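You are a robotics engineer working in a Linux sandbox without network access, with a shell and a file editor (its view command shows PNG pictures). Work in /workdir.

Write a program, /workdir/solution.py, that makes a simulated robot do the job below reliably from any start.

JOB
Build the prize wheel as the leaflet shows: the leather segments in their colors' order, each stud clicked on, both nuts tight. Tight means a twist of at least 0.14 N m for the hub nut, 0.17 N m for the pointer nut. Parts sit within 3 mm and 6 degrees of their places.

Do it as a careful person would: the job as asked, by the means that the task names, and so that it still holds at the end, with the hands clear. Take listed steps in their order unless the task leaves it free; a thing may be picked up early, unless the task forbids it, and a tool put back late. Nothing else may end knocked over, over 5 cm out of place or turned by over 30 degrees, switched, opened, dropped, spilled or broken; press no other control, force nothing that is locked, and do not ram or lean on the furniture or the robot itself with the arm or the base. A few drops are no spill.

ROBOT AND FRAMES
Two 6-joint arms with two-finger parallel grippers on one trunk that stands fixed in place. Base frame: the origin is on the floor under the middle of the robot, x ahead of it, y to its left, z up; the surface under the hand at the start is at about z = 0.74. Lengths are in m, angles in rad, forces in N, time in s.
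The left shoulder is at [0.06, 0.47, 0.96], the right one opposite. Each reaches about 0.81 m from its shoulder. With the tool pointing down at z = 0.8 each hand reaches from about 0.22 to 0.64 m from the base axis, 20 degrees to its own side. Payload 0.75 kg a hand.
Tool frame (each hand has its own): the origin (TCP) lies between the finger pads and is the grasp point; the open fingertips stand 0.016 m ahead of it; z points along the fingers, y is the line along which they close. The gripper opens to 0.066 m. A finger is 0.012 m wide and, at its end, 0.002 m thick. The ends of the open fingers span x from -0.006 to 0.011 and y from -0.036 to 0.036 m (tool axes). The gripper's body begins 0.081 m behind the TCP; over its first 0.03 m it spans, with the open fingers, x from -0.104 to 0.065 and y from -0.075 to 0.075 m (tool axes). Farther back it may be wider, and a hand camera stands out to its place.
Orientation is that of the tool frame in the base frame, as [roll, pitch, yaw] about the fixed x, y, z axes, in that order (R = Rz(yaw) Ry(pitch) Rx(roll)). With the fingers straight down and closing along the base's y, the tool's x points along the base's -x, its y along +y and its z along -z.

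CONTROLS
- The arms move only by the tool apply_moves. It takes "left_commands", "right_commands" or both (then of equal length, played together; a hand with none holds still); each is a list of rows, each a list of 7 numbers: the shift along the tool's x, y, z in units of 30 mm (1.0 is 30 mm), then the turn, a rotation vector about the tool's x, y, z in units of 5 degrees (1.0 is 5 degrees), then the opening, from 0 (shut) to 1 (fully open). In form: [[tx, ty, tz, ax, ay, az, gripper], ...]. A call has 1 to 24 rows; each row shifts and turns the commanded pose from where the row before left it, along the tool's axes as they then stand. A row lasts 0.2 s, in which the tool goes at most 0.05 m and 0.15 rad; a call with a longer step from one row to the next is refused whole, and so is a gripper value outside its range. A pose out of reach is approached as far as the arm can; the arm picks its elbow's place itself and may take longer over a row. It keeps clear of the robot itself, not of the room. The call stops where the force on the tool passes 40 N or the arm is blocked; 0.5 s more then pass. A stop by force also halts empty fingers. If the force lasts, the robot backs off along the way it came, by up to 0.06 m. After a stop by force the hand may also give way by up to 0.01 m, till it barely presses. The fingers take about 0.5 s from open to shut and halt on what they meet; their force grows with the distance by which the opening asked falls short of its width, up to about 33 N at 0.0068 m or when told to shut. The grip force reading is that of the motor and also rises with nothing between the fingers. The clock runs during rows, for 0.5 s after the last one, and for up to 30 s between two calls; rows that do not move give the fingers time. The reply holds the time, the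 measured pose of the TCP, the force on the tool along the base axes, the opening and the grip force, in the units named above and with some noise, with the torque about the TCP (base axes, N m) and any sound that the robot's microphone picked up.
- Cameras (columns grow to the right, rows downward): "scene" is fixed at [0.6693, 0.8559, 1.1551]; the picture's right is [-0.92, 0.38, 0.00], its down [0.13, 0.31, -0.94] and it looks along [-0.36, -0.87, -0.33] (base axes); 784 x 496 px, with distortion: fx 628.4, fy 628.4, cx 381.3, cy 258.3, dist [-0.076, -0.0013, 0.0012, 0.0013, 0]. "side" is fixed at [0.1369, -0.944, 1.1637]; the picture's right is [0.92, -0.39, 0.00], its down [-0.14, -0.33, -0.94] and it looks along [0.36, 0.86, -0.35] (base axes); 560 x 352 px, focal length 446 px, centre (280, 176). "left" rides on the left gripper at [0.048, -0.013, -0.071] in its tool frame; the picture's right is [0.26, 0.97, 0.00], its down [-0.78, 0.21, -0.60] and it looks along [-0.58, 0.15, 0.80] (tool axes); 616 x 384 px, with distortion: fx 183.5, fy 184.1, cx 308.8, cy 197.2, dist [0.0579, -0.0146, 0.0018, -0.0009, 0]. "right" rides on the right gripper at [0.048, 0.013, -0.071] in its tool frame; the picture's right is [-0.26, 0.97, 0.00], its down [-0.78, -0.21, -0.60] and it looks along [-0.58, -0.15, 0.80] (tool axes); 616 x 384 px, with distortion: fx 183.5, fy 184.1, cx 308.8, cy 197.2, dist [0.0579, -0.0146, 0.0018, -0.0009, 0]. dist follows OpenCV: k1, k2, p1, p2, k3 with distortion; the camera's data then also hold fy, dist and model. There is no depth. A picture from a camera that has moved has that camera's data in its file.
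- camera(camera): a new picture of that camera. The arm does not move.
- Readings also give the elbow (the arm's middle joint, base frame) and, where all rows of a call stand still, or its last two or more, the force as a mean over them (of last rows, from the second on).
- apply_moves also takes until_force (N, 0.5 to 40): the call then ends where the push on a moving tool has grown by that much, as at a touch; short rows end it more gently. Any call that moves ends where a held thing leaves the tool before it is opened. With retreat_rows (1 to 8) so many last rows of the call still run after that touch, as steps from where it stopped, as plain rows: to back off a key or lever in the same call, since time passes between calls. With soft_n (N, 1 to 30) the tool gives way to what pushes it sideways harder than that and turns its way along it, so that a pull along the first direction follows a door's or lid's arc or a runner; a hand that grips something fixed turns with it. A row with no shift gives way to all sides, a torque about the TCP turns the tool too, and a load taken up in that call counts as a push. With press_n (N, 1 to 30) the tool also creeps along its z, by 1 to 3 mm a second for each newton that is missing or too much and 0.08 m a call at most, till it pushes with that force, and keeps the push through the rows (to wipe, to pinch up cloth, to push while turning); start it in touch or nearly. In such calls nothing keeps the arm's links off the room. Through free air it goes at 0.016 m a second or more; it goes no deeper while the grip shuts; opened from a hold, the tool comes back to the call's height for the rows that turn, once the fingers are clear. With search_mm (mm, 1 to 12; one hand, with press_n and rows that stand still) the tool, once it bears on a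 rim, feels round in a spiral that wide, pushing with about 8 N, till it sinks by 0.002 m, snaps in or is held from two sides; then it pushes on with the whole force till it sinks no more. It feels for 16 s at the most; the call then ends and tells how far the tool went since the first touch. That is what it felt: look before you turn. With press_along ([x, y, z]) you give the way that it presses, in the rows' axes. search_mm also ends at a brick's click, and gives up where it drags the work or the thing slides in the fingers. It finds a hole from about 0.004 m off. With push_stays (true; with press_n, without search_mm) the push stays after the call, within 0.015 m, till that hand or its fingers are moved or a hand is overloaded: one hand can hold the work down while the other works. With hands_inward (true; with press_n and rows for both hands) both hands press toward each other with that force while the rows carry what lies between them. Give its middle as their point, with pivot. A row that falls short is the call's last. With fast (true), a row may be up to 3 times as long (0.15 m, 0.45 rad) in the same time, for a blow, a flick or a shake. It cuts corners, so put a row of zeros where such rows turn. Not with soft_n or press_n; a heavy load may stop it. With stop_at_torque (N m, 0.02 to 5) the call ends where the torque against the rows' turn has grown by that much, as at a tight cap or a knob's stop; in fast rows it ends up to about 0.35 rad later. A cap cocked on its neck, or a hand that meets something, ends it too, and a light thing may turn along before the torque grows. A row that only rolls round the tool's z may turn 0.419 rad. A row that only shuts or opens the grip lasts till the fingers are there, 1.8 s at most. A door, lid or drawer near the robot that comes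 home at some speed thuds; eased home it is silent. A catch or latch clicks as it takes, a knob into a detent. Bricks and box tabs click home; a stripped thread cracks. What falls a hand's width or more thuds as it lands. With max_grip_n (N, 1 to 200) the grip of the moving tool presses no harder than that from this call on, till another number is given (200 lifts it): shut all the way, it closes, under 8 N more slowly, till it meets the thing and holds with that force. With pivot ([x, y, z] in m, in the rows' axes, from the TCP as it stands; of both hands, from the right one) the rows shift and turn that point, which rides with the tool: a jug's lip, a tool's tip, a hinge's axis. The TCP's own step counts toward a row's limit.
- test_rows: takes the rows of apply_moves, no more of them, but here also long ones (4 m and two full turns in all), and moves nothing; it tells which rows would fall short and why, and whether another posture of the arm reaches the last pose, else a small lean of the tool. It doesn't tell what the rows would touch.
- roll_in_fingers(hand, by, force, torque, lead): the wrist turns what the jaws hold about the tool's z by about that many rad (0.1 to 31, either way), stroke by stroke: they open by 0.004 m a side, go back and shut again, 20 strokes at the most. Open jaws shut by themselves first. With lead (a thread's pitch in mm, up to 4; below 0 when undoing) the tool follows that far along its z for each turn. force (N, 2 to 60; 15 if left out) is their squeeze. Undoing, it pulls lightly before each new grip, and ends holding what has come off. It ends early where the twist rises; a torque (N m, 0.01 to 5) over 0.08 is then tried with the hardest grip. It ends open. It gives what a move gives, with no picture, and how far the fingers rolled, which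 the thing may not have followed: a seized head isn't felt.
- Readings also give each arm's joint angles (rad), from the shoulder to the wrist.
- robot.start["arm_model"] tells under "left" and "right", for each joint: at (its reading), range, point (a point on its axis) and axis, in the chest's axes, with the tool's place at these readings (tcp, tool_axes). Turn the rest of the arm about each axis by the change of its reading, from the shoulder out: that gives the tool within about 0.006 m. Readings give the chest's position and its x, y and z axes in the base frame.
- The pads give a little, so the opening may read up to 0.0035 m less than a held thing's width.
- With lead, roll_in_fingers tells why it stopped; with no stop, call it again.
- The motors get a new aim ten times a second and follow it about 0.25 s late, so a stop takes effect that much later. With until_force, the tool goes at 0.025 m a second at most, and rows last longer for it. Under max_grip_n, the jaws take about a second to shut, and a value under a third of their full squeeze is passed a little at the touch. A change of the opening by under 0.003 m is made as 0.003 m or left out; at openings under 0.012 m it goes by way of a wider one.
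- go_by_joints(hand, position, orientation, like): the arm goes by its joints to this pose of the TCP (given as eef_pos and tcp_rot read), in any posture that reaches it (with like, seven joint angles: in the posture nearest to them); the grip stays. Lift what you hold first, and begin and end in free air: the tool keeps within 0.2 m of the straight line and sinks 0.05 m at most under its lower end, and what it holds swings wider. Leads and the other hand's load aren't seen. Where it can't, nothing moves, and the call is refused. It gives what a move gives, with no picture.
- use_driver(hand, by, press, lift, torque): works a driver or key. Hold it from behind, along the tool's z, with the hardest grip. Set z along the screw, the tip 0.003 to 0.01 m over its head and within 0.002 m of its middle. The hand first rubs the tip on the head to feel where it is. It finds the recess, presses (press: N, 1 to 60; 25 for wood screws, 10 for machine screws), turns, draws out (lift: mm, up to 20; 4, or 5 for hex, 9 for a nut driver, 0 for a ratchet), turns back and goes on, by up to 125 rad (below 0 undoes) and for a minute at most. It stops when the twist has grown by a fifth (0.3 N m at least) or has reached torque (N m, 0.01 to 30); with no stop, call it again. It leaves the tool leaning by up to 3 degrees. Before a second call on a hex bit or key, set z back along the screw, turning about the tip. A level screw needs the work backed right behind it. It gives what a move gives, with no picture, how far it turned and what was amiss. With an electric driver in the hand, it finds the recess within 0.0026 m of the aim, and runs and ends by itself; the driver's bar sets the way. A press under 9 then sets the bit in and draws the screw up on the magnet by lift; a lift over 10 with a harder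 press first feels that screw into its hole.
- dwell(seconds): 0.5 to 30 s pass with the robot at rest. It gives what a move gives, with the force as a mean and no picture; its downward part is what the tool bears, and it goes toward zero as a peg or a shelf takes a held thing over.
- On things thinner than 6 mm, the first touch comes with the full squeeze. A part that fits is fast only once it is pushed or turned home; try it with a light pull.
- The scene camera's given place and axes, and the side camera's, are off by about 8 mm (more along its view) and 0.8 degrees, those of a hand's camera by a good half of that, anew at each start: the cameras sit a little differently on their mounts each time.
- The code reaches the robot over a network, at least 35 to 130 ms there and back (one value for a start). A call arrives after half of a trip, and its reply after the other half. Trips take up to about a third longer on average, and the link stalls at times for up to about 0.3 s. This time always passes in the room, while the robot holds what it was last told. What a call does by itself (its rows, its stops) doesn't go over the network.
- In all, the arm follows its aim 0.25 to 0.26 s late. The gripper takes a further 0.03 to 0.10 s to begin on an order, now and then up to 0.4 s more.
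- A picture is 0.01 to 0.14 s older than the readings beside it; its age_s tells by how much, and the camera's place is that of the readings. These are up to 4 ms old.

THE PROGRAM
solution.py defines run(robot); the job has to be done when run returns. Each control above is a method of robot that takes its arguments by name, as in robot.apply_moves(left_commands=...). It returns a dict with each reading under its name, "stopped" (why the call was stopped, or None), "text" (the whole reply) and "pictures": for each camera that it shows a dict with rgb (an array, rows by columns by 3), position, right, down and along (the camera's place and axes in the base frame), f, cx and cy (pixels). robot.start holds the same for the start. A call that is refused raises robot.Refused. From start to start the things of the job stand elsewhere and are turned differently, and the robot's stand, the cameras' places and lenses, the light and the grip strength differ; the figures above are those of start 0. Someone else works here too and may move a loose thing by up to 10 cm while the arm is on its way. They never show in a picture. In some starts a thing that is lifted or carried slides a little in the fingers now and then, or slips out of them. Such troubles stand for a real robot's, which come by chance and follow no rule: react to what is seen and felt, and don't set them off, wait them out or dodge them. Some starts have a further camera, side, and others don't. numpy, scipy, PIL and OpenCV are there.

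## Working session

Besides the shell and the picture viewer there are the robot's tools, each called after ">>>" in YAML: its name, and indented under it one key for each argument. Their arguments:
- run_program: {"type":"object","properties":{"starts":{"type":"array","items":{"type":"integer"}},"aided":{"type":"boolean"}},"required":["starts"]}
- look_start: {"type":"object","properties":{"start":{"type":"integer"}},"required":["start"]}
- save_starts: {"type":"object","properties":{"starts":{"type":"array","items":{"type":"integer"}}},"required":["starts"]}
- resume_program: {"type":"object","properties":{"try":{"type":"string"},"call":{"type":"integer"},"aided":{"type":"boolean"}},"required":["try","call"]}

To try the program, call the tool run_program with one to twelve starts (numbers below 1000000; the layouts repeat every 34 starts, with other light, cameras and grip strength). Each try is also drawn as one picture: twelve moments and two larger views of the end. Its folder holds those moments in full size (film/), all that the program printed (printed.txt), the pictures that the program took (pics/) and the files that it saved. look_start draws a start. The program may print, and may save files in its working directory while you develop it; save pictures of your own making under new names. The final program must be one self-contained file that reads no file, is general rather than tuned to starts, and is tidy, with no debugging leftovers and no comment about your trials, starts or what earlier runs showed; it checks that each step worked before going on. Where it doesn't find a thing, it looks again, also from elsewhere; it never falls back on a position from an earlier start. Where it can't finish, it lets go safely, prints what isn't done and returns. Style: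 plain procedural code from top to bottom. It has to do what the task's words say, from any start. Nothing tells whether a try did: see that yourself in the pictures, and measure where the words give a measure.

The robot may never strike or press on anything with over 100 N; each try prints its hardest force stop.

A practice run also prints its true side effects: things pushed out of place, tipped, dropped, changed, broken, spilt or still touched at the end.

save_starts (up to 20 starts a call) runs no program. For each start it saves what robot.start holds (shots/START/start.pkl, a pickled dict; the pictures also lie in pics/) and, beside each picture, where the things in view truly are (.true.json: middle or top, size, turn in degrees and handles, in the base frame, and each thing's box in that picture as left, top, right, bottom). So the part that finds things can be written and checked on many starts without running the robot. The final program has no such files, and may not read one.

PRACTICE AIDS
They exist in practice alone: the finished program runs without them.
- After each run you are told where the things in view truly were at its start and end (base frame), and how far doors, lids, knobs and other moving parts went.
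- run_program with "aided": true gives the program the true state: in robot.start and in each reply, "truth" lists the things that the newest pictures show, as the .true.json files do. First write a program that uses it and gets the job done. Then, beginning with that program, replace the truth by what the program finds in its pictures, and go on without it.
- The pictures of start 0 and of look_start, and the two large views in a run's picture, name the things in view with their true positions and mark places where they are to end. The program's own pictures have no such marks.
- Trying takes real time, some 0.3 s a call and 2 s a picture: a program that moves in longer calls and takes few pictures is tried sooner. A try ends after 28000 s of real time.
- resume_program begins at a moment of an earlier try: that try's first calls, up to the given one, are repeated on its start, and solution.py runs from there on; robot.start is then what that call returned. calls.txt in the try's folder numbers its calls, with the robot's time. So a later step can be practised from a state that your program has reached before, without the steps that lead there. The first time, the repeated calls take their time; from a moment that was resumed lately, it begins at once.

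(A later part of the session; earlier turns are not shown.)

```bash
cd /workdir && cat src/g_plan.py
```

```text
# ---------------------------------------------------------------- choosing grips and places

# Where the pads take each kind of part (mm), and the tool's yaws that fit it (degrees; None for any).
GRIPS = {'plinth': ((0, 0, 36), None), 'bush': ((0, 0, 8), None), 'disc': ((0, 0, 22), None),
         'segment': ((-3.3, 0, 7), (90, 270)), 'stud': ((0, 0, 6.5), None), 'cover': ((0, 0, 8), None),
         'hub nut': ((0, 0, 12), None), 'post': ((0, 0, 36), (0, 90, 180, 270)), 'arrow': ((10, 0, 6.2), (0, 180)),
         'pointer nut': ((0, 0, 10.5), None)}
FINGERTIP = BLADE[:2] * [MM, 0, MM]
EASY_SPAN = 0.55
PRESS_OPENING = 4 * MM
CELL = 4 * MM


def skin(shape, spacing):
    """Points along all edges of a shape."""
    return np.vstack([np.linspace(*ends, int(norm(ends[1] - ends[0]) / spacing) + 2) for ends in shape.ends])


BARE_FINGER, BARE_BODY = solid([BLADE, KNUCKLE, FINGER_ROOT]), solid([BODY])
FINGER_SKIN, BODY_SKIN = skin(BARE_FINGER, 4 * MM), skin(BARE_BODY, 10 * MM)
MAT_CORE = solid([prism(mirrored([(163, 418), (-163, 418)]), 0, 8)])


def distance_to(shape, frame, points):
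    """How near points come to a shape, up to 2 cm."""
    points, nearest = carry(inverse(frame), points), 0.02
    for hull in shape.hulls:
        near = points[norm(points - hull.middle) < hull.radius + 0.02]
        if len(near):
            nearest = min(nearest, (near @ hull.planes[:, :3].T + hull.planes[:, 3]).max(1).min())
    return nearest


def leaflet_distance(points):
    """How near points come to the room of the leaflet, which leans back behind the mat."""
    offset = points - place(world.things['mat'])[:3, 3]
    front = MAT_SIZE[0] / 2 + 0.3 * offset[:, 2] - offset[:, 0]
    return np.maximum(front, abs(offset[:, 1]) - 0.25).min()


def room(tool, opening, skip=None):
    """The least distance of the gripper from things. Table and mat, which may be touched, count as smaller."""
    pieces = [(BARE_FINGER, frame, FINGER_SKIN) for frame in finger_frames(tool, opening)]
    pieces.append((BARE_BODY, tool, BODY_SKIN))
    points = np.vstack([carry(frame, spots) for _, frame, spots in pieces])
    nearest = min(points[:, 2].min() - TABLE + 4 * MM, leaflet_distance(points))
    for thing in world.things.values():
        frame = place(thing)
        if thing.kind == 'mat':
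            distance = distance_to(MAT_CORE, frame, points)
            nearest = min(nearest, max(distance, 1.5 * MM + distance / 4))
        elif thing is not skip and norm((frame - tool)[:2, 3]) < thing.shape.radius + 0.22:
            corners = carry(frame, thing.shape.points)
            nearest = min(nearest, distance_to(thing.shape, frame, points),
                          *(distance_to(shape, piece, corners) for shape, piece, _ in pieces))
    return nearest


def crowding(tool, opening, skip=None, turn=0.0):
    """How cramped the gripper is, with the wheel turned by an angle; infinite if it touches."""
    disc = world.things['disc']
    present, disc.local = disc.local, turned(disc.local, turn)
    free = room(tool, opening, skip)
    disc.local = present
    return np.inf if free < 1 * MM else np.interp(free / MM, (1, 2, 5), (3.5, 1.2, 0))


def strain(hand, tool):
    """How awkward a pose is for the arm; infinite if it or the way up from it is out of reach."""
    joints = joints_at(hand, tool)
    if (joints < JOINT_RANGE[0]).any() or (joints > JOINT_RANGE[1] - 0.1).any() or joints[5] < JOINT_RANGE[0, 5] + 0.1:
        return np.inf
    if not reachable(hand, raised(tool, 0.03), 0.1):
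        return np.inf
    return 0.1 * joints[5] ** 2 + 0.5 * joints[3] ** 2 + 3 * max(0, 0.95 - joints[2])


def option(frame, cost=0.0, turn=0.0):
    """A pose to choose, with its cost and the turn of the wheel that it needs."""
    return Record(frame=frame, cost=cost, turn=turn)


def cheapest(hand, options, opening, skip, limit):
    """The tool pose with the lowest cost under a limit, counting strain and crowding."""
    best = None
    rated = [option(choice.frame, choice.cost + strain(hand, choice.frame), choice.turn)
             for choice in options if choice.cost < limit]
    for choice in sorted(rated, key=lambda choice: choice.cost):
        if choice.cost >= limit:
            break
        choice.cost += crowding(choice.frame, opening, skip, choice.turn)
        if choice.cost < limit:
            best, limit = choice, choice.cost
    return best


def pads_at(point, axes, floor, aside=0.0):
    """The tool with its pads at or beside a point, or as much higher as keeps its tips off a floor."""
    point = point + aside * axes[:, 0]
    tips = (FINGERTIP - PAD) @ axes[2] + point[2]
    return pose(point - axes @ PAD + max(0, floor + 2 * MM - tips.min()) * Z, axes)


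def tips_on(point, axes):
    """The tool with its fingertips resting on a point."""
    return pose(point - axes @ FINGERTIP.mean(0) + np.ptp(FINGERTIP @ axes[2]) / 2 * Z, axes)


def approach_opening(thing):
    return min(thing.shape.width + 14 * MM, FULL_OPENING)


def release_opening(thing):
    return thing.shape.width + 8 * MM


def leeway(thing):
    """How far off its middle a part may be gripped, to keep clear of what is next to it."""
    return (0, -2 * MM, 2 * MM) if thing.kind == 'stud' else (0,)


def plan_move(thing, places, most_tilt=45, keep_turn=False):
    """The best hand and grip with which an upright thing gets to one of some places, or None."""
    along_mat = heading((inverse(place(thing)) @ place(world.things['mat']))[:3, 0]) / DEG
    point, yaws = np.array(GRIPS[thing.kind][0]) * MM, GRIPS[thing.kind][1] or along_mat + np.arange(0, 360, 18)
    groups = [[yaw] for yaw in yaws] if keep_turn or thing.shape.symmetry == 1 else [yaws]
    tilts = sorted(range(-most_tilt, most_tilt + 1, 5), key=abs)
    best, limit = None, np.inf
    for tilt, hand, group, aside in itertools.product(tilts, world.hands.values(), groups, leeway(thing)):
        grips = [pads_at(point, tool_axes(yaw * DEG, tilt * DEG), 0, aside) for yaw in group]
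        starts = [option(place(thing) @ grip, max(tilt / 15, -tilt / 20) + 0.5 * bool(aside)) for grip in grips]
        start = cheapest(hand, starts, approach_opening(thing), None, limit)
        if start:
            ends = [option(end.frame @ grip, start.cost + end.cost, end.turn) for end in places for grip in grips]
            end = cheapest(hand, ends, release_opening(thing), thing, limit)
            if end:
                grip, limit = inverse(place(thing)) @ start.frame, end.cost
                best = Record(hand=hand, grip=grip, target=end.frame @ inverse(grip), turn=end.turn, cost=end.cost,
                              tilt=tilt)
    return best


def clearance(skip):
    """A function that tells how far points on the table are from things."""
    free = np.ones((400, 250), np.uint8)
    for thing in world.things.values():
        if thing.kind != 'mat' and thing not in skip:
            cells = (carry(place(thing), thing.shape.points)[:, :2] + [0, 0.8]) / CELL
            cv2.fillConvexPoly(free, cv2.convexHull(cells.round().astype(np.int32)), 0)
    distances = cv2.distanceTransform(free, cv2.DIST_L2, 5) * CELL

    def at(points):
        cells = np.clip((points[..., :2] + [0, 0.8]) / CELL, 0, [249, 399]).round().astype(int)
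        return distances[cells[..., 1], cells[..., 0]]
    return at


def free_places(thing, receiver, giver):
    """Places on the mat where one hand can leave a thing upright for another."""
    radius = norm((thing.shape.points - thing.shape.middle)[:, :2]).max()
    points = np.array([(x, y, MAT) for x in np.arange(0.28, 0.62, 0.01) for y in np.arange(-0.5, 0.5, 0.01)])
    free = clearance([thing])(points) - radius
    costs = ((0.04 - free).clip(0) / 0.02 + (span(receiver, points) - EASY_SPAN).clip(0) / 0.01
             + (span(giver, points) - EASY_SPAN).clip(0) / 0.05 + norm(points - place(thing)[:3, 3]) / 0.5
             + ~on_mat(points, radius + 0.025) * 0.5)
    costs[(free < 8 * MM) | ~on_mat(points, min(radius + 0.01, 0.04))] = np.inf
    places = []
    while len(places) < 5 and costs.min() < np.inf:
        places.append((points[costs.argmin()], costs.min()))
        costs[norm(points - places[-1][0]) < 0.035] = np.inf
    yaws = np.arange(0, 360, 30) * DEG if thing.shape.symmetry in (1, 4) else [0.0]
    return [option(rested(thing.shape, spin(yaw * Z), point), cost) for point, cost in places for yaw in yaws]


def plan_righting(thing):
    """A grip and a place with which a tumbled part gets upright, or else onto its side in the open; or None."""
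    frame = place(thing)
    point = carry(frame, np.array(GRIPS[thing.kind][0]) * MM)
    hand, floor = nearest_hand(point), carry(frame, thing.shape.points)[:, 2].min()
    lines = [frame[:3, :3] @ spin(yaw * DEG * Z) @ Y for yaw in GRIPS[thing.kind][1] or range(0, 360, 10)]
    flattest = min(abs(across[2]) for across in lines)
    yaws = {round(heading(across) / DEG - 90) for across in lines if abs(across[2]) < flattest + 0.03}
    if thing.kind == 'stud' and abs(frame[2, 2]) < 0.3:
        yaws |= {round(heading(frame[:3, 2]) / DEG + side) for side in (-90, 90)}
    spots = {tuple(end.frame[:2, 3]): end for end in free_places(thing, hand, hand)}.values()
    choices = []
    for yaw, aside, first, last in itertools.product(yaws, leeway(thing), range(-45, 46, 5), range(-45, 46, 5)):
        tool = pads_at(point, tool_axes(yaw * DEG, first * DEG), floor, aside)
        left = np.arccos(np.clip(tool_axes(0, last * DEG)[2] @ tool[:3, :3].T @ frame[:3, 2], -1, 1)) / DEG
        if left < 27 or 65 < left < 110:
            cost = max(0, left - 12) / 6 if left < 27 else 9 + max(0, left - 88) / 5
            choices.append((cost + (first ** 2 + last ** 2) / 1500 + 0.5 * bool(aside), (yaw, aside, first), last, tool))
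    best, limit, starts = None, np.inf, {}
    for cost, key, last, tool in sorted(choices, key=lambda choice: choice[0]):
        if key not in starts:
            starts[key] = cheapest(hand, [option(tool)], approach_opening(thing), None, limit - cost)
        if starts[key]:
            grip = inverse(frame) @ tool
            ends = [option(set_on_floor(thing, grip, pose(end.frame[:3, 3], tool_axes(way * DEG, last * DEG))),
                           cost + starts[key].cost + end.cost)
                    for end in spots for way in range(0, 360, 30) if cost + end.cost < limit]
            for end in ends:
                top = (end.frame @ inverse(grip))[:3, 2]
                end.cost += (top[2] < 0.5) * (1 + np.cos(heading(top) - outward(hand, end.frame[:3, 3])))
            end = cheapest(hand, ends, release_opening(thing), thing, limit)
            if end:
                best, limit = Record(hand=hand, grip=grip, target=end.frame @ inverse(grip), cost=end.cost), end.cost
    return best


def set_on_floor(thing, grip, tool):
    """The tool raised or lowered until its tips or the thing in its grip meet the floor."""
    points = np.vstack([carry(tool @ inverse(grip), thing.shape.points), carry(tool, FINGERTIP)])
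    return raised(tool, floor_height(tool[:3, 3]) - points[:, 2].min())


def plan_dial(turn):
    """The hand and the poses with which shut fingertips turn the wheel by an angle, or None."""
    disc, best, limit = world.things['disc'], None, np.inf
    shares = np.linspace(0, 1, 2 * int(abs(turn) / 0.25) + 3)
    segments = [thing.local[:3, 3] for thing in world.things.values()
                if thing.kind == 'segment' and thing.parent is disc]
    for tilt, hand, sector, side in itertools.product(range(0, 40, 8), world.hands.values(), range(6), (17, -17)):
        point = spin((60 * sector + side) * DEG * Z) @ [0.078, 0, 7.8 * MM]
        point[2] += 14 * MM * any(norm(point - segment) < 0.035 for segment in segments)
        points = [carry(turned(place(disc), share * turn), point) for share in shares]
        way = outward(hand, points[len(points) // 2])
        tools = [tips_on(point, tool_axes(way, tilt * DEG)) for point in points]
        cost = tilt / 15 + max(strain(hand, tool) for tool in tools) + hand.name.startswith('l') * 0.1
        for share, tool in zip(shares, tools):
            if cost < limit:
                cost += crowding(raised(tool, 6 * MM), 0, None, share * turn) / len(tools)
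        if cost < limit:
            best, limit = Record(hand=hand, tools=tools, opening=0), cost
    return best


def plan_press(stud):
    """The hand, its pose and the turn of the wheel with which the fingertips bear on a stud, or None."""
    disc, best = world.things['disc'], None
    for hand in world.hands.values():
        options = []
        for turn, tilt, twist in itertools.product(np.arange(-150, 181, 30) * DEG, range(0, 21, 4), (0, -90, 90)):
            top = carry(turned(place(disc), turn) @ stud.local, stud.shape.height * Z)
            axes = tool_axes(outward(hand, top) + twist * DEG, tilt * DEG, outward(hand, top))
            options.append(option(tips_on(top, axes), tilt / 10 + (3 + abs(turn)) * bool(turn), turn))
        choice = cheapest(hand, options, PRESS_OPENING, stud, best.cost if best else np.inf)
        if choice:
            best, choice.hand = choice, hand
    return best


def plan_slide(thing):
    """The hand and the poses with which two fingertips slide a flat part to where it is easier to grip, or None."""
    frame, free = place(thing), clearance([thing])
    top = carry(frame, np.array([*GRIPS[thing.kind][0][:2], 0]) * MM + thing.shape.height * Z)
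    hand, outline = nearest_hand(top), skin(thing.shape, 0.01)
    way, least = outward(hand, top), min(free(carry(frame, outline)).min(), 6 * MM)
    grips = [pads_at(np.array(GRIPS[thing.kind][0]) * MM, tool_axes(yaw * DEG, tilt * DEG), 0)
             for yaw in GRIPS[thing.kind][1] or [0, 60, 120] for tilt in (-30, -15, 0, 15, 30)]

    def trouble(frame):
        wrists = np.array([carry(frame @ grip, -LINKS[2] * Z) for grip in grips])
        return max(span(hand, wrists).min(), 0.5) - 2 * min(free(carry(frame, outline)).min(), 0.015)

    choices = []
    for length, bearing, turn in itertools.product((0, 0.02, 0.04, 0.07), range(0, 360, 30), (-35, -20, 0, 20, 35)):
        moves = [pose(top + share * length * spin(bearing * DEG * Z)[:, 0], spin(share * turn * DEG * Z)) @ pose(-top)
                 for share in np.linspace(0, 1, 6)]
        swept = np.array([carry(move @ frame, outline) for move in moves])
        climbs = (on_mat(swept) & (swept[..., 2] < MAT - 3 * MM)).sum(1)
        if free(swept).min() >= least and climbs.max() <= climbs[0] + 2 and in_work_area(swept[-1]).all():
            if on_mat(carry(moves[-1], top), 0.01) or not on_mat(top):
                choices.append((trouble(moves[-1] @ frame) + 0.05 * length, turn, moves))
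    for cost, turn, moves in sorted(choices, key=lambda choice: choice[0])[:40]:
        for tilt in range(0, 50, 5):
            tools = [move @ tips_on(top, tool_axes(way - turn * DEG / 2, tilt * DEG)) for move in moves]
            if cost < trouble(frame) and all(strain(hand, tool) + crowding(tool, 0.014, thing) < 4 for tool in tools):
                return Record(hand=hand, tools=tools, opening=0.014)
    return None


def plan_drag(handle, rate):
    """A move of the plinth by a handle on its spindle. rate tells the cost of places for spindle and pointer pin."""
    plinth = world.things['plinth']
    frame = place(plinth)
    free = clearance([thing for thing in world.things.values() if thing.mounted or thing is plinth])
    outline = carry(frame, skin(solid([plinth.shape.hulls[0].points / MM]), 0.01))
    corners = carry(frame, plinth.shape.hulls[0].points)
    shifts = np.array([(x, y, 0) for x in np.arange(-0.2, 0.1, 0.01) for y in np.arange(-0.3, 0.3, 0.01)] + [0 * Z])
    costs = rate(frame[:3, 3] + shifts, carry(frame, POINTER_PIN * X) + shifts) + norm(shifts) / 0.3
    for shift in shifts[np.argsort(costs)[:np.count_nonzero(costs < costs[-1] - 0.3)]]:
        if (on_mat(corners + shift, -0.01) >= on_mat(corners, -0.01)).all() and all(
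                free(outline + share * shift).min() >= min(free(outline).min() - CELL, 0.01 + 0.1 * norm(share * shift))
                for share in np.linspace(0.1, 1, 10)):
            plan = plan_move(handle, [option(pose(shift) @ place(handle))], 35, keep_turn=True)
            if plan:
                plan.shift = shift
                return plan
    return None
```

```bash
cd /workdir && cat src/h_handling.py
```

```text
# ---------------------------------------------------------------- keeping track of the parts

def middle(thing):
    return carry(place(thing), thing.shape.middle)


def unsettle(thing, amount):
    """Allows for a thing having moved by some millimetres in the ways that are open to it."""
    if thing.parent in world.hands.values():
        loosen(thing, amount * np.array([MM, 0.1 * MM, MM, 0.003, 0.03, 0.003]), place(thing.parent) @ pose(PAD))
    elif thing.mounted:
        loosen(thing, amount * MM / PIN_CIRCLE * np.r_[0, 0, 0, 0, 0, thing.kind == 'disc'])
        unsettle(thing.parent, amount / 2)
    else:
        loosen(thing, amount * np.array([MM, MM, 0.05 * MM, 0.001, 0.001, 0.3 * MM / thing.shape.radius]),
               pose(middle(thing)))


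def look(hand, *things):
    """Takes a picture and fits things in it. Each thing's `seen` tells whether the picture bore it out."""
    view = snap(hand)
    for thing in things:
        thing.seen = track(view, thing)
        if thing.seen is False and thing.kind != 'mat':
            unsettle(thing, 5)
            thing.seen = track(view, thing)
    log('look', *('%s%s%.0f' % (t.name[:4].strip() + t.name[5:6] * (t.kind == 'stud'), {True: '+', False: '-', None: '?'}[t.seen], t.score * 100) for t in things))
    return view


def wheel():
    """The big parts that show where the wheel stands."""
    return [thing for thing in map(world.things.get, ('plinth', 'disc', *SEGMENTS, 'cover'))
            if thing and (thing.mounted or thing.kind == 'plinth')]


def vantage(hand, point, distance, twist=0.0):
    """A free pose of the tool that points at a spot from about that far."""
    way = outward(hand, point)
    choices = itertools.product((0, 0.02, 0.04, 0.07, 0.1, 0.15, 0.2), range(0, 50, 8))
    for extra, tilt in sorted(choices, key=lambda choice: choice[0] + choice[1] * MM):
        tool = pose(point, tool_axes(way + twist, tilt * DEG, way)) @ pose([0.02, 0, -distance - extra])
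        if strain(hand, tool) < np.inf and room(tool, FULL_OPENING) > 0.012:
            return tool
    raise Trouble('there is no place to look from')


def views_of(point, distance, twists):
    hand = nearest_hand(point)
    hand.grip, views = 1.0, []
    for twist in twists:
        travel(hand, vantage(hand, point, distance, twist * DEG))
        views.append(look(hand, world.things['mat']))
    return views


def examine(name, point):
    """Looks closely at whether and how a part lies at a point."""
    kind = PARTS[name][0]
    point = np.r_[point[:2], floor_height(point) + 8 * MM]
    if kind in CIRCLES:
        return match_part(name, views_of(point, 0.035, (-110, 0, 110)), point)
    return find_part(name, views_of(point, 0.035 + SHAPES[kind].radius, (-60, 60)), True, (point, 0.04))


def likely_places(name, views):
    if PARTS[name][0] in CIRCLES:
        return round_spots(views, PARTS[name][0], [world.things.get(name)])[:2]
    return [middle(world.things[name])] if find_part(name, views, True) else []


def locate(name):
    """Makes sure of where and how a loose part lies, looking ever wider for it."""
    thing = world.things.get(name)
    if thing and thing.sure:
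        return thing
    last_seen = [np.r_[middle(thing)[:2], MAT]] if thing else []
    for wider in range(4):
        if wider == 0:
            points = last_seen
        elif wider == 1:
            points = last_seen and likely_places(name, views_of(last_seen[0], 0.13, (-110, 0, 110)))
        else:
            points = likely_places(name, survey(-80 * (wider == 2)))
        if any(examine(name, point) for point in points):
            thing = world.things[name]
            log('located', name, middle(thing), 'lean %.0f' % (lean(place(thing)) / DEG), truth_near(thing))
            thing.sure = True
            return thing
        log('not found', name, wider)
    raise Trouble(f'the {name} is not to be found')


# ---------------------------------------------------------------- picking and placing

def over(hand, tool, height):
    """A pose above another, drawn back along the fingers as far as the arm's reach demands."""
    ways = [raised(backed(tool, share * height), (1 - share) * height) for share in np.linspace(0, 1, 5)]
    return next((way for way in ways if reachable(hand, way, 0.1)), ways[-1])


def same_turn(frame, like):
    """A round part's pose, turned about its axis to resemble another."""
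    between = inverse(frame) @ like
    return turned(frame, np.arctan2(between[1, 0] - between[0, 1], between[0, 0] + between[1, 1]))


def grips(hand, thing):
    """Whether the shut fingers stand as far apart as a thing is wide."""
    return abs(hand.opening + 1.2 * MM - thing.shape.width) < 3.5 * MM


def grasp(thing, plan):
    """Shuts the fingers on a thing."""
    hand, first = plan.hand, place(thing)
    hand.grip = approach_opening(thing) / FULL_OPENING

    def goal():
        return (place(thing) if thing.shape.symmetry else same_turn(place(thing), first)) @ plan.grip

    travel(hand, over(hand, goal(), 0.06))
    look(hand, thing, world.things['mat'])
    if thing.seen is False:
        thing.sure = False
        raise Trouble(f'the {thing.name} is not where it was')
    glide(hand, over(hand, goal(), 0.024))
    look(hand, thing)
    if thing.seen is False or room(goal(), approach_opening(thing)) < -1 * MM or not reachable(hand, goal(), 0.1):
        thing.sure = thing.seen
        raise Trouble(f'the {thing.name} cannot be gripped as planned')
    settle(hand, over(hand, goal(), 0.02), 1.5 * MM, 2)
    glide(hand, raised(goal(), 1 * MM), 0.01)
    settle(hand, goal(), 1 * MM, 2)
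    log('grasp', thing.name, mmdeg(gap(goal(), place(hand))))
    set_grip(hand, 0)
    if not grips(hand, thing):
        log('opening', hand.opening)
        thing.sure = False
        raise Trouble(f'the fingers missed the {thing.name}')


def take(thing, plan):
    """Grips a thing and lifts it."""
    hand = plan.hand
    grasp(thing, plan)
    hang(thing, hand)
    hand.held, thing.mounted = thing, False
    loosen(thing, np.r_[1 * MM, 1.5 * MM, 0.5 * MM, 0.02, 0.02, 0.04], place(hand) @ pose(PAD))
    glide(hand, over(hand, place(hand), 0.03))
    look(hand, thing)
    log('held', hand.opening, mmdeg(gap(inverse(plan.grip), thing.local)))
    check_hold(hand)


def check_hold(hand):
    if not grips(hand, hand.held):
        raise Trouble(f'the {hand.held.name} has slipped')


def open_and_back_off(hand, thing):
    relax(hand)
    set_grip(hand, release_opening(thing))
    glide(hand, over(hand, place(hand), 0.04))


def put_down(hand, target):
    """Leaves the held thing on the mat."""
    thing = hand.held

    def goal():
        frame = target if lean(target) > 5 * DEG or thing.shape.symmetry else same_turn(target, place(thing))
        return set_on_floor(thing, inverse(thing.local), frame @ inverse(thing.local))

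    travel(hand, over(hand, set_on_floor(thing, inverse(thing.local), target @ inverse(thing.local)), 0.025))
    unsettle(thing, 1)
    look(hand, thing, world.things['mat'])
    check_hold(hand)
    glide(hand, raised(goal(), 3 * MM))
    glide(hand, goal(), force=-1.5 * Z)
    log('put down', mmdeg(gap(goal(), place(hand))))
    hang(thing, None)
    hand.held = None
    open_and_back_off(hand, thing)
    if lean(place(thing)) < 50 * DEG:
        upright = rested(thing.shape, same_turn(np.eye(4), place(thing))[:3, :3], middle(thing))
        put_thing(thing.name, thing.kind, upright, np.diag(np.square([2 * MM, 2 * MM, 0.3 * MM, 0.003, 0.003, 0.05])))
        look(hand, thing)
    thing.sure = lean(target) < 5 * DEG and thing.seen


def stroke(thing, plan, push):
    """Moves a thing by pressing the fingertips on its top."""
    hand, before = plan.hand, place(thing)
    hand.grip = plan.opening / FULL_OPENING
    travel(hand, over(hand, plan.tools[0], 0.035))
    look(hand, thing)
    if thing.seen is False and not thing.mounted:
        thing.sure = False
        raise Trouble(f'the {thing.name} is not where it was')
    tools = [place(thing) @ inverse(before) @ tool for tool in plan.tools]
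    glide(hand, raised(tools[0], 5 * MM))
    glide(hand, tools[0], force=-push * Z)
    start = place(hand)
    follow(hand, [joints_at(hand, tool) for tool in tools[1:] + tools[-1:]], force=-push * Z)
    log('stroke', mmdeg(gap(tools[0], start)), mmdeg(gap(tools[-1], place(hand))))
    end = place(hand)
    relax(hand)
    glide(hand, over(hand, place(hand), 0.04))
    return start, end


def wheel_turn():
    return heading(world.things['disc'].local[:3, 0])


def turn_wheel(goal, tolerance):
    """Dials the wheel to an angle on the plinth."""
    disc = world.things['disc']
    for _ in range(8):
        rest = wrap(goal - wheel_turn())
        log('wheel', rest / DEG)
        if abs(rest) < tolerance:
            return
        step = rest / np.ceil(abs(rest) / (75 * DEG))
        plan = plan_dial(step) or plan_dial(step / 2)
        if plan is None:
            raise Trouble('the wheel is out of reach')
        tips = [carry(inverse(place(disc)) @ tool, FINGERTIP.mean(0)) for tool in stroke(disc, plan, 3.5)]
        disc.local = turned(disc.local, wrap(heading(tips[1]) - heading(tips[0])))
        unsettle(disc, 3 + 5 * abs(step))
        before = wheel_turn()
        look(plan.hand, *wheel())
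        log('dial error', wrap(wheel_turn() - before) / DEG, truth_line(['disc']))
    raise Trouble('the wheel does not turn as it should')


def slide(thing):
    plan = plan_slide(thing) if thing.kind in ('segment', 'arrow') else None
    if plan is None:
        thing.sure = False
        raise Trouble(f'the {thing.name} is out of reach')
    start, end = stroke(thing, plan, 5)
    thing.local = end @ inverse(start) @ thing.local
    thing.sure = False


def drag_plinth(handle, rate):
    """Slides the plinth over the mat for as long as that improves its place."""
    plinth = world.things['plinth']
    for _ in range(3):
        plan = plan_drag(handle, rate)
        if plan is None:
            return
        hand = plan.hand
        log('DRAG', hand.name, plan.tilt, plan.shift)
        grasp(handle, plan)
        start = place(hand)
        path = line(hand, start, pose(plan.shift) @ start, 0.008)
        follow(hand, path + path[-1:], force=8 * plan.shift / norm(plan.shift) - 3 * Z)
        log('dragged', (place(hand) - start)[:3, 3], force(hand))
        relax(hand)
        plinth.local = pose((carry(place(hand), PAD) - carry(start, PAD)) * [1, 1, 0]) @ plinth.local
        loosen(plinth, [3 * MM, 3 * MM, 0, 0, 0, 0.03 + 0.6 * norm(plan.shift)])
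        unsettle(world.things['disc'], 5)
        open_and_back_off(hand, handle)
        travel(hand, vantage(hand, place(plinth)[:3, 3] + 0.06 * Z, 0.11, 0.0))
        look(hand, plinth, world.things['disc'], world.things['mat'])
        log('plinth', place(plinth)[:3, 3], heading(place(plinth)[:3, 0]) / DEG, truth_line(['plinth', 'disc']))
```

```bash
cd /workdir && cat src/i_job.py
```

```text
# ---------------------------------------------------------------- the steps of the leaflet

# For each kind of part: what it sits on, its seat there, and how high over the seat it meets the pin's tip and
# can last be held up by missing the pin (mm).
SEATS = {'bush': ('plinth', (0, 0, 19.6), 66, 60), 'disc': ('plinth', (0, 0, 35.8), 50, 44),
         'segment': ('disc', (66.3, 0, 7.8), 22.2, 22.2), 'stud': ('disc', (66.3, 0, 21.8), 8.2, 8.2),
         'cover': ('plinth', (0, 0, 60), 25.5, 9.7), 'hub nut': ('plinth', (0, 0, 78.4), 7.1, 7.1),
         'post': ('plinth', (125.4, 0, 19.6), 76.4, 67.7), 'arrow': ('plinth', (125.4, 0, 79.6), 16.4, 7.7),
         'pointer nut': ('plinth', (125.4, 0, 89.6), 6.4, 6.4)}
NUT_TWISTS = {'hub nut': 0.14, 'pointer nut': 0.17}
PITCH, WRIST_END = 1 * MM, 2.6
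PECKS = [(0, 0), (0, 0)] + [(size * np.cos(k * 2.4), size * np.sin(k * 2.4))
                            for k, size in enumerate(np.linspace(1, 2.8, 10) * MM)]


def mounted(kind):
    return [thing for thing in world.things.values() if thing.kind == kind and thing.mounted]


def open_seats(name):
    """The poses on its base that a part may take."""
    kind = PARTS[name][0]
    seat = pose(np.array(SEATS[kind][1]) * MM)
    ring = [turned(np.eye(4), -k * 60 * DEG) @ seat for k in range(6)]
    if kind == 'segment' and name != SEGMENTS[0]:
        first = world.things[SEGMENTS[0]].local
        return [ring[(round(-heading(first[:3, 3]) / (60 * DEG)) + SEGMENTS.index(name)) % 6]]
    if kind in ('segment', 'stud'):
        return [seat for seat in ring if all(norm((seat - other.local)[:2, 3]) > 0.02 for other in mounted(kind))]
    return [turned(seat, np.pi if kind == 'arrow' else 0)]


def seat_options(name):
    """Where a part's seats are, or can be brought by turning the wheel."""
    base = world.things[SEATS[PARTS[name][0]][0]]
    options = [option(place(base) @ seat) for seat in open_seats(name)]
    for turn in np.arange(-180, 180, 15) * DEG if base.kind == 'disc' else ():
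        options += [option(turned(place(base), turn) @ seat, 0.8 + 0.4 * abs(turn), turn) for seat in open_seats(name)
                    if 0 < abs(turn) < (61 if len(open_seats(name)) > 3 else 181) * DEG]
    return options


def fetch(name):
    """Gets a part into a hand with a grip that suits a seat: it is righted, slid or handed on as needed."""
    kind, handed_on, turns = PARTS[name][0], False, 0
    for _ in range(10):
        thing = locate(name)
        if lean(place(thing)) > 30 * DEG:
            plan = plan_righting(thing)
            if plan is None:
                thing.sure = False
                raise Trouble(f'the {name} cannot be set upright')
            log('RIGHT', name, plan.hand.name, plan.cost, lean(plan.target) / DEG)
            take(thing, plan)
            put_down(plan.hand, plan.target)
            thing.sure = False
            continue
        options = seat_options(name)
        plan = plan_move(thing, options, 0 if kind in NUT_TWISTS else 60 if kind == 'disc' else 45)
        if plan and turns and plan.turn:
            plan = plan_move(thing, [choice for choice in options if not choice.turn]) or plan
        log('PLAN', name, plan and (plan.hand.name, plan.tilt, round(plan.turn / DEG), round(plan.cost, 2)))
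        if plan is None or plan.cost > 4 and not handed_on and kind != 'disc':
            receiver = nearest_hand(place(world.things['plinth'])[:3, 3] if SEATS[kind][0] == 'disc'
                                    else options[0].frame[:3, 3])
            if span(receiver, middle(thing)) > EASY_SPAN + 0.01:
                relay = plan_move(thing, free_places(thing, receiver, nearest_hand(middle(thing))))
                if relay and (plan is None or span(receiver, options[0].frame[:3, 3]) < 0.6):
                    log('RELAY', name, relay.hand.name, relay.tilt, relay.cost, relay.target[:3, 3])
                    take(thing, relay)
                    put_down(relay.hand, relay.target)
                    handed_on = True
                    continue
        if plan is None:
            slide(thing)
        elif plan.turn:
            turn_wheel(wheel_turn() + plan.turn, 7 * DEG)
            turns += 1
        else:
            take(thing, plan)
            return plan
    raise Trouble(f'the {name} cannot be picked up')


def stir(hand, tool, radius, push, twist=0.0):
    """Rubs the held part round a level spiral while bearing down."""
    point, path = carry(tool, PAD), []
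    for step, size in enumerate(np.r_[np.linspace(0.4, 1, 12), 0]):
        shift = size * radius * spin(step * 60 * DEG * Z)[:, 0]
        path.append(joints_at(hand, pose(point + shift, spin(size * twist * np.sin(step) * Z)) @ pose(-point) @ tool))
    follow(hand, path, force=-push * Z)


def wind(hand, axis, end, step=0.12, **options):
    """Turns the tool about an upright axis until its wrist stands at an angle, counted clockwise."""
    start, angle = place(hand), end - hand.side * hand.joints[5]
    turns = np.linspace(0, angle, int(abs(angle) / step) + 2)[1:]
    return follow(hand, [joints_at(hand, pose(axis, spin(-turn * Z)) @ pose(-axis) @ start) for turn in turns],
                  **options)


def catch_thread(hand, axis):
    """Gives the held nut its first turn. Tells whether it then withstands a light pull."""
    wind(hand, axis, WRIST_END, force=-3 * Z)
    low = place(hand)
    follow(hand, [hand.joints] * 2, force=3 * Z)
    log('pull', (place(hand) - low)[2, 3] * 1e3, force(hand))
    if (place(hand) - low)[2, 3] < 1.5 * MM:
        return True
    glide(hand, raised(low, 0.012))
    wind(hand, axis, -WRIST_END)
    return False


def thread_on(hand, target):
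    """Lowers the held part over its pin. Gives its seat on the base."""
    thing = hand.held
    base, (tip, entry) = world.things[SEATS[thing.kind][0]], np.array(SEATS[thing.kind][2:]) * MM
    seat = min(open_seats(thing.name), key=lambda seat: norm((place(base) @ seat - target)[:3, 3]))
    twist = 4 * DEG if thing.kind in ('post', 'arrow') else 0.0
    if thing.kind in NUT_TWISTS:
        target = turned(target, WRIST_END + hand.side * joints_at(hand, target @ inverse(thing.local))[5])

    def home():
        frame = same_turn(place(base) @ seat, target)
        if thing.shape.symmetry in (1, 4):
            turn = heading((inverse(place(base) @ seat) @ frame)[:3, 0])
            frame = turned(frame, -wrap(turn, 2 * np.pi / thing.shape.symmetry))
        return frame

    def goal(height, aside=(0, 0)):
        return pose([*aside, height]) @ home() @ inverse(thing.local)

    def height():
        return (place(thing) - home())[2, 3]

    def inspect():
        look(hand, thing, *wheel())
        check_hold(hand)
        if not reachable(hand, goal(0), 0.15):
            raise Trouble(f'the {thing.name} has slid in the fingers')

    off = lambda: np.r_[(place(thing) - home())[:3, 3] * 1e3, spin_vector((place(thing) @ inverse(home()))[:3, :3]) / DEG].round(1)
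    travel(hand, over(hand, goal(tip), 0.035))
    unsettle(thing, 1.5)
    unsettle(base, 1)
    inspect()
    glide(hand, goal(tip + 0.012))
    for aside in PECKS:
        inspect()
        glide(hand, goal(tip + 0.004, aside), 0.01)
        settle(hand, goal(tip + 0.004, aside), 0.7 * MM, 3)
        log('ready', off())
        glide(hand, goal(entry - 1.5 * MM, aside), 0.004, learn=0)
        log('touch', off())
        glide(hand, goal(entry - 2 * MM, aside), force=-3 * Z)
        log('bear', off(), force(hand))
        if thing.kind in NUT_TWISTS:
            if catch_thread(hand, place(thing)[:3, 3]):
                return seat
            continue
        for radius in (1.5 * MM, 3 * MM)[:1 + (base.kind != 'disc')]:
            if height() > entry - 3.5 * MM:
                stir(hand, goal(entry - 2 * MM, aside), radius, 3, twist)
                log('stir', off(), force(hand))
        if height() < entry - 3.5 * MM:
            break
        relax(hand)
        glide(hand, goal(tip + 0.012), 0.01)
        unsettle(thing, 0.7)
        unsettle(base, 1.5 if base.kind == 'disc' else 0.5)
    else:
        raise Trouble(f'the {thing.name} does not find its pin')
    for push in (2, 4, 7):
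        glide(hand, goal(0), 0.008, force=-push * Z)
        log('lower', off(), force(hand))
        if height() > 1.5 * MM:
            stir(hand, goal(max(0, height() - 0.005)), 1.5 * MM, push, twist / 2)
            log('stir', off(), force(hand))
        if height() < 1.5 * MM:
            break
    return seat


def twist_reading(hand):
    """The torque against a clockwise turn, with the wrist's friction in it."""
    return hand.reply[hand.name + '_wrist_torque'][2]


def regrip(hand, nut, wrist, squeeze):
    """Lets go of a nut on its thread, winds the wrist back to an angle and grips anew. Gives the wrist's friction."""
    relax(hand)
    set_grip(hand, approach_opening(nut))
    wind(hand, place(nut)[:3, 3], wrist)
    friction = -twist_reading(hand)
    unsettle(world.things['plinth'], 0.7)
    look(hand, *wheel(), nut)
    axes = tool_axes(heading(-place(hand)[:3, 0]))
    goal = pads_at(carry(place(nut), np.array(GRIPS[nut.kind][0]) * MM), axes, 0)
    settle(hand, goal, 0.8 * MM, 3)
    set_grip(hand, 0, squeeze)
    log('regrip', (nut.local[:3, 3] * 1e3).round(1), mmdeg(gap(goal, place(hand))), hand.opening, hand.reply[hand.name + '_grasp_force'], friction)
    if not grips(hand, nut):
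        raise Trouble(f'the {nut.name} is not on its thread')
    return friction


def tighten(hand, nut, friction):
    """Turns a seated nut on in small steps. Tells whether it has taken its twist."""
    twists, wanted, start = [], NUT_TWISTS[nut.name], hand.side * hand.joints[5]
    for step in range(1, 25):
        wind(hand, place(nut)[:3, 3], start + 0.03 * step, learn=0)
        twists.append(twist_reading(hand) - friction)
        if step > 1 and min(twists[-2:]) > 1.55 * wanted or step > 7 and max(twists[-4:]) < 0.4 * wanted:
            break
    log('tighten', np.round(twists, 2), hand.side * hand.joints[5] - start, hand.opening)
    return min(twists[-2:]) > 1.55 * wanted or np.median(twists[-8:]) > 1.15 * wanted


def screw_down(hand, nut):
    """Runs a nut down its thread stroke by stroke with a light grip, and tightens it."""
    seat, frictions = open_seats(nut.name)[0], []
    for _ in range(14):
        frictions.append(regrip(hand, nut, -WRIST_END, 13))
        stopped = wind(hand, place(nut)[:3, 3], WRIST_END, learn=0, stop_at_torque=0.06)
        turns = (hand.side * hand.joints[5] + WRIST_END) / (2 * np.pi)
        nut.local = raised(nut.local, -min(turns * PITCH, (nut.local - seat)[2, 3]))
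        loosen(nut, [0, 0, 0.4 * MM, 0, 0, 0])
        log('stroke', stopped, '%.2f' % turns, nut.local[2, 3], twist_reading(hand), force(hand), hand.opening)
        if stopped or (nut.local - seat)[2, 3] < 0.2 * MM:
            frictions.append(regrip(hand, nut, -0.3, 200))
            if tighten(hand, nut, np.median(frictions)):
                return
    raise Trouble(f'the {nut.name} does not get tight')


def click_on(stud):
    """Presses a stud home with the fingertips, ever harder till it is heard to click."""
    for _ in range(5):
        plan = plan_press(stud)
        if plan is None:
            break
        log('PRESS', stud.name, plan.hand.name, plan.turn / DEG, plan.cost)
        if plan.turn:
            turn_wheel(wheel_turn() + plan.turn, 10 * DEG)
            continue
        hand, before, clicks = plan.hand, place(stud), world.clicks
        hand.grip = PRESS_OPENING / FULL_OPENING
        travel(hand, over(hand, plan.frame, 0.03))
        unsettle(world.things['disc'], 1)
        look(hand, *wheel(), stud)
        tool = pose((place(stud) - before)[:3, 3]) @ plan.frame
        glide(hand, raised(tool, 5 * MM))
        settle(hand, raised(tool, 4 * MM), 0.7 * MM, 3)
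        for push in (3, 12, 17, 22, 27):
            if world.clicks == clicks:
                follow(hand, [joints_at(hand, tool)] * 2, force=-push * Z)
                log('push', push, mmdeg(gap(tool, place(hand))), force(hand))
        follow(hand, [hand.joints], force=-2 * Z)
        glide(hand, over(hand, place(hand), 0.03))
        if world.clicks > clicks:
            stud.clicked = True
            return
    raise Trouble(f'the {stud.name} was not heard to click')


def leave_seated(hand, seat):
    """Lets go of the held part on its seat and checks that it stays there."""
    thing, hand.held = hand.held, None
    base = world.things[SEATS[thing.kind][0]]
    hang(thing, base)
    open_and_back_off(hand, thing)
    thing.local = same_turn(seat, thing.local)
    forget(thing, [1 * MM, 1 * MM, 2 * MM, 0.02, 0.02, 0.05])
    thing.mounted = True
    unsettle(world.things['disc'], 3 * world.things['disc'].mounted)
    look(hand, *dict.fromkeys(wheel() + [thing]))
    log('LEFT', thing.name, mmdeg(gap(same_turn(seat, thing.local), thing.local)), truth_near(thing))
    thing.local = same_turn(seat, thing.local)
    forget(thing, [0.3 * MM, 0.3 * MM, 0.3 * MM, 0.003, 0.003, 0.02])


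def recover():
    """Frees both hands after a mishap."""
    for hand in world.hands.values():
        thing = hand.held
        if thing and grips(hand, thing):
            relax(hand)
            glide(hand, aloft(hand, place(hand)), 0.01)
            places = free_places(thing, hand, hand)
            tools = [option(turned(end.frame, k * 30 * DEG) @ inverse(thing.local), end.cost)
                     for end in places for k in range(12)]
            end = cheapest(hand, tools, release_opening(thing), thing, np.inf)
            if end:
                put_down(hand, end.frame @ thing.local)
        if hand.held:
            hang(thing, None)
            hand.held, thing.sure = None, False
        if hand.grip == 0:
            set_grip(hand, min(hand.opening + 0.01, FULL_OPENING))


def finish(hand, seat):
    thing = hand.held
    if thing.kind in NUT_TWISTS:
        mark(thing.name + '_on')
        hang(thing, world.things['plinth'])
        thing.local = raised(same_turn(seat, thing.local), (thing.local - seat)[2, 3])
        forget(thing, [0.3 * MM, 0.3 * MM, 1 * MM, 0.003, 0.003, 0.02])
        hand.held, thing.mounted = None, True
        screw_down(hand, thing)
        hand.held = thing
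    leave_seated(hand, seat)


def mount(name):
    for _ in range(5):
        try:
            plan = fetch(name)
            mark(name + '_held')
            clicks = world.clicks
            finish(plan.hand, thread_on(plan.hand, plan.target))
            world.things[name].clicked = world.clicks > clicks
            mark(name)
            return
        except Trouble as trouble:
            log('TROUBLE', trouble)
            recover()
    raise Trouble(f'the {name} could not be mounted')


def near_both_arms(spindle, _):
    return sum((span(hand, spindle) - limit).clip(0) / 0.02 for hand, limit in zip(world.hands.values(), (0.66, 0.62)))


def under_right_arm(spindle, pin):
    right = world.hands['right']
    handover = np.array([0.35, 0, MAT])
    return ((span(right, spindle) - EASY_SPAN + 0.01).clip(0) + (span(right, pin) - EASY_SPAN + 0.005).clip(0)
            + (0.15 - norm(spindle - handover)).clip(0) / 2 + (0.08 - norm(pin - handover)).clip(0) / 2) / 0.01
```

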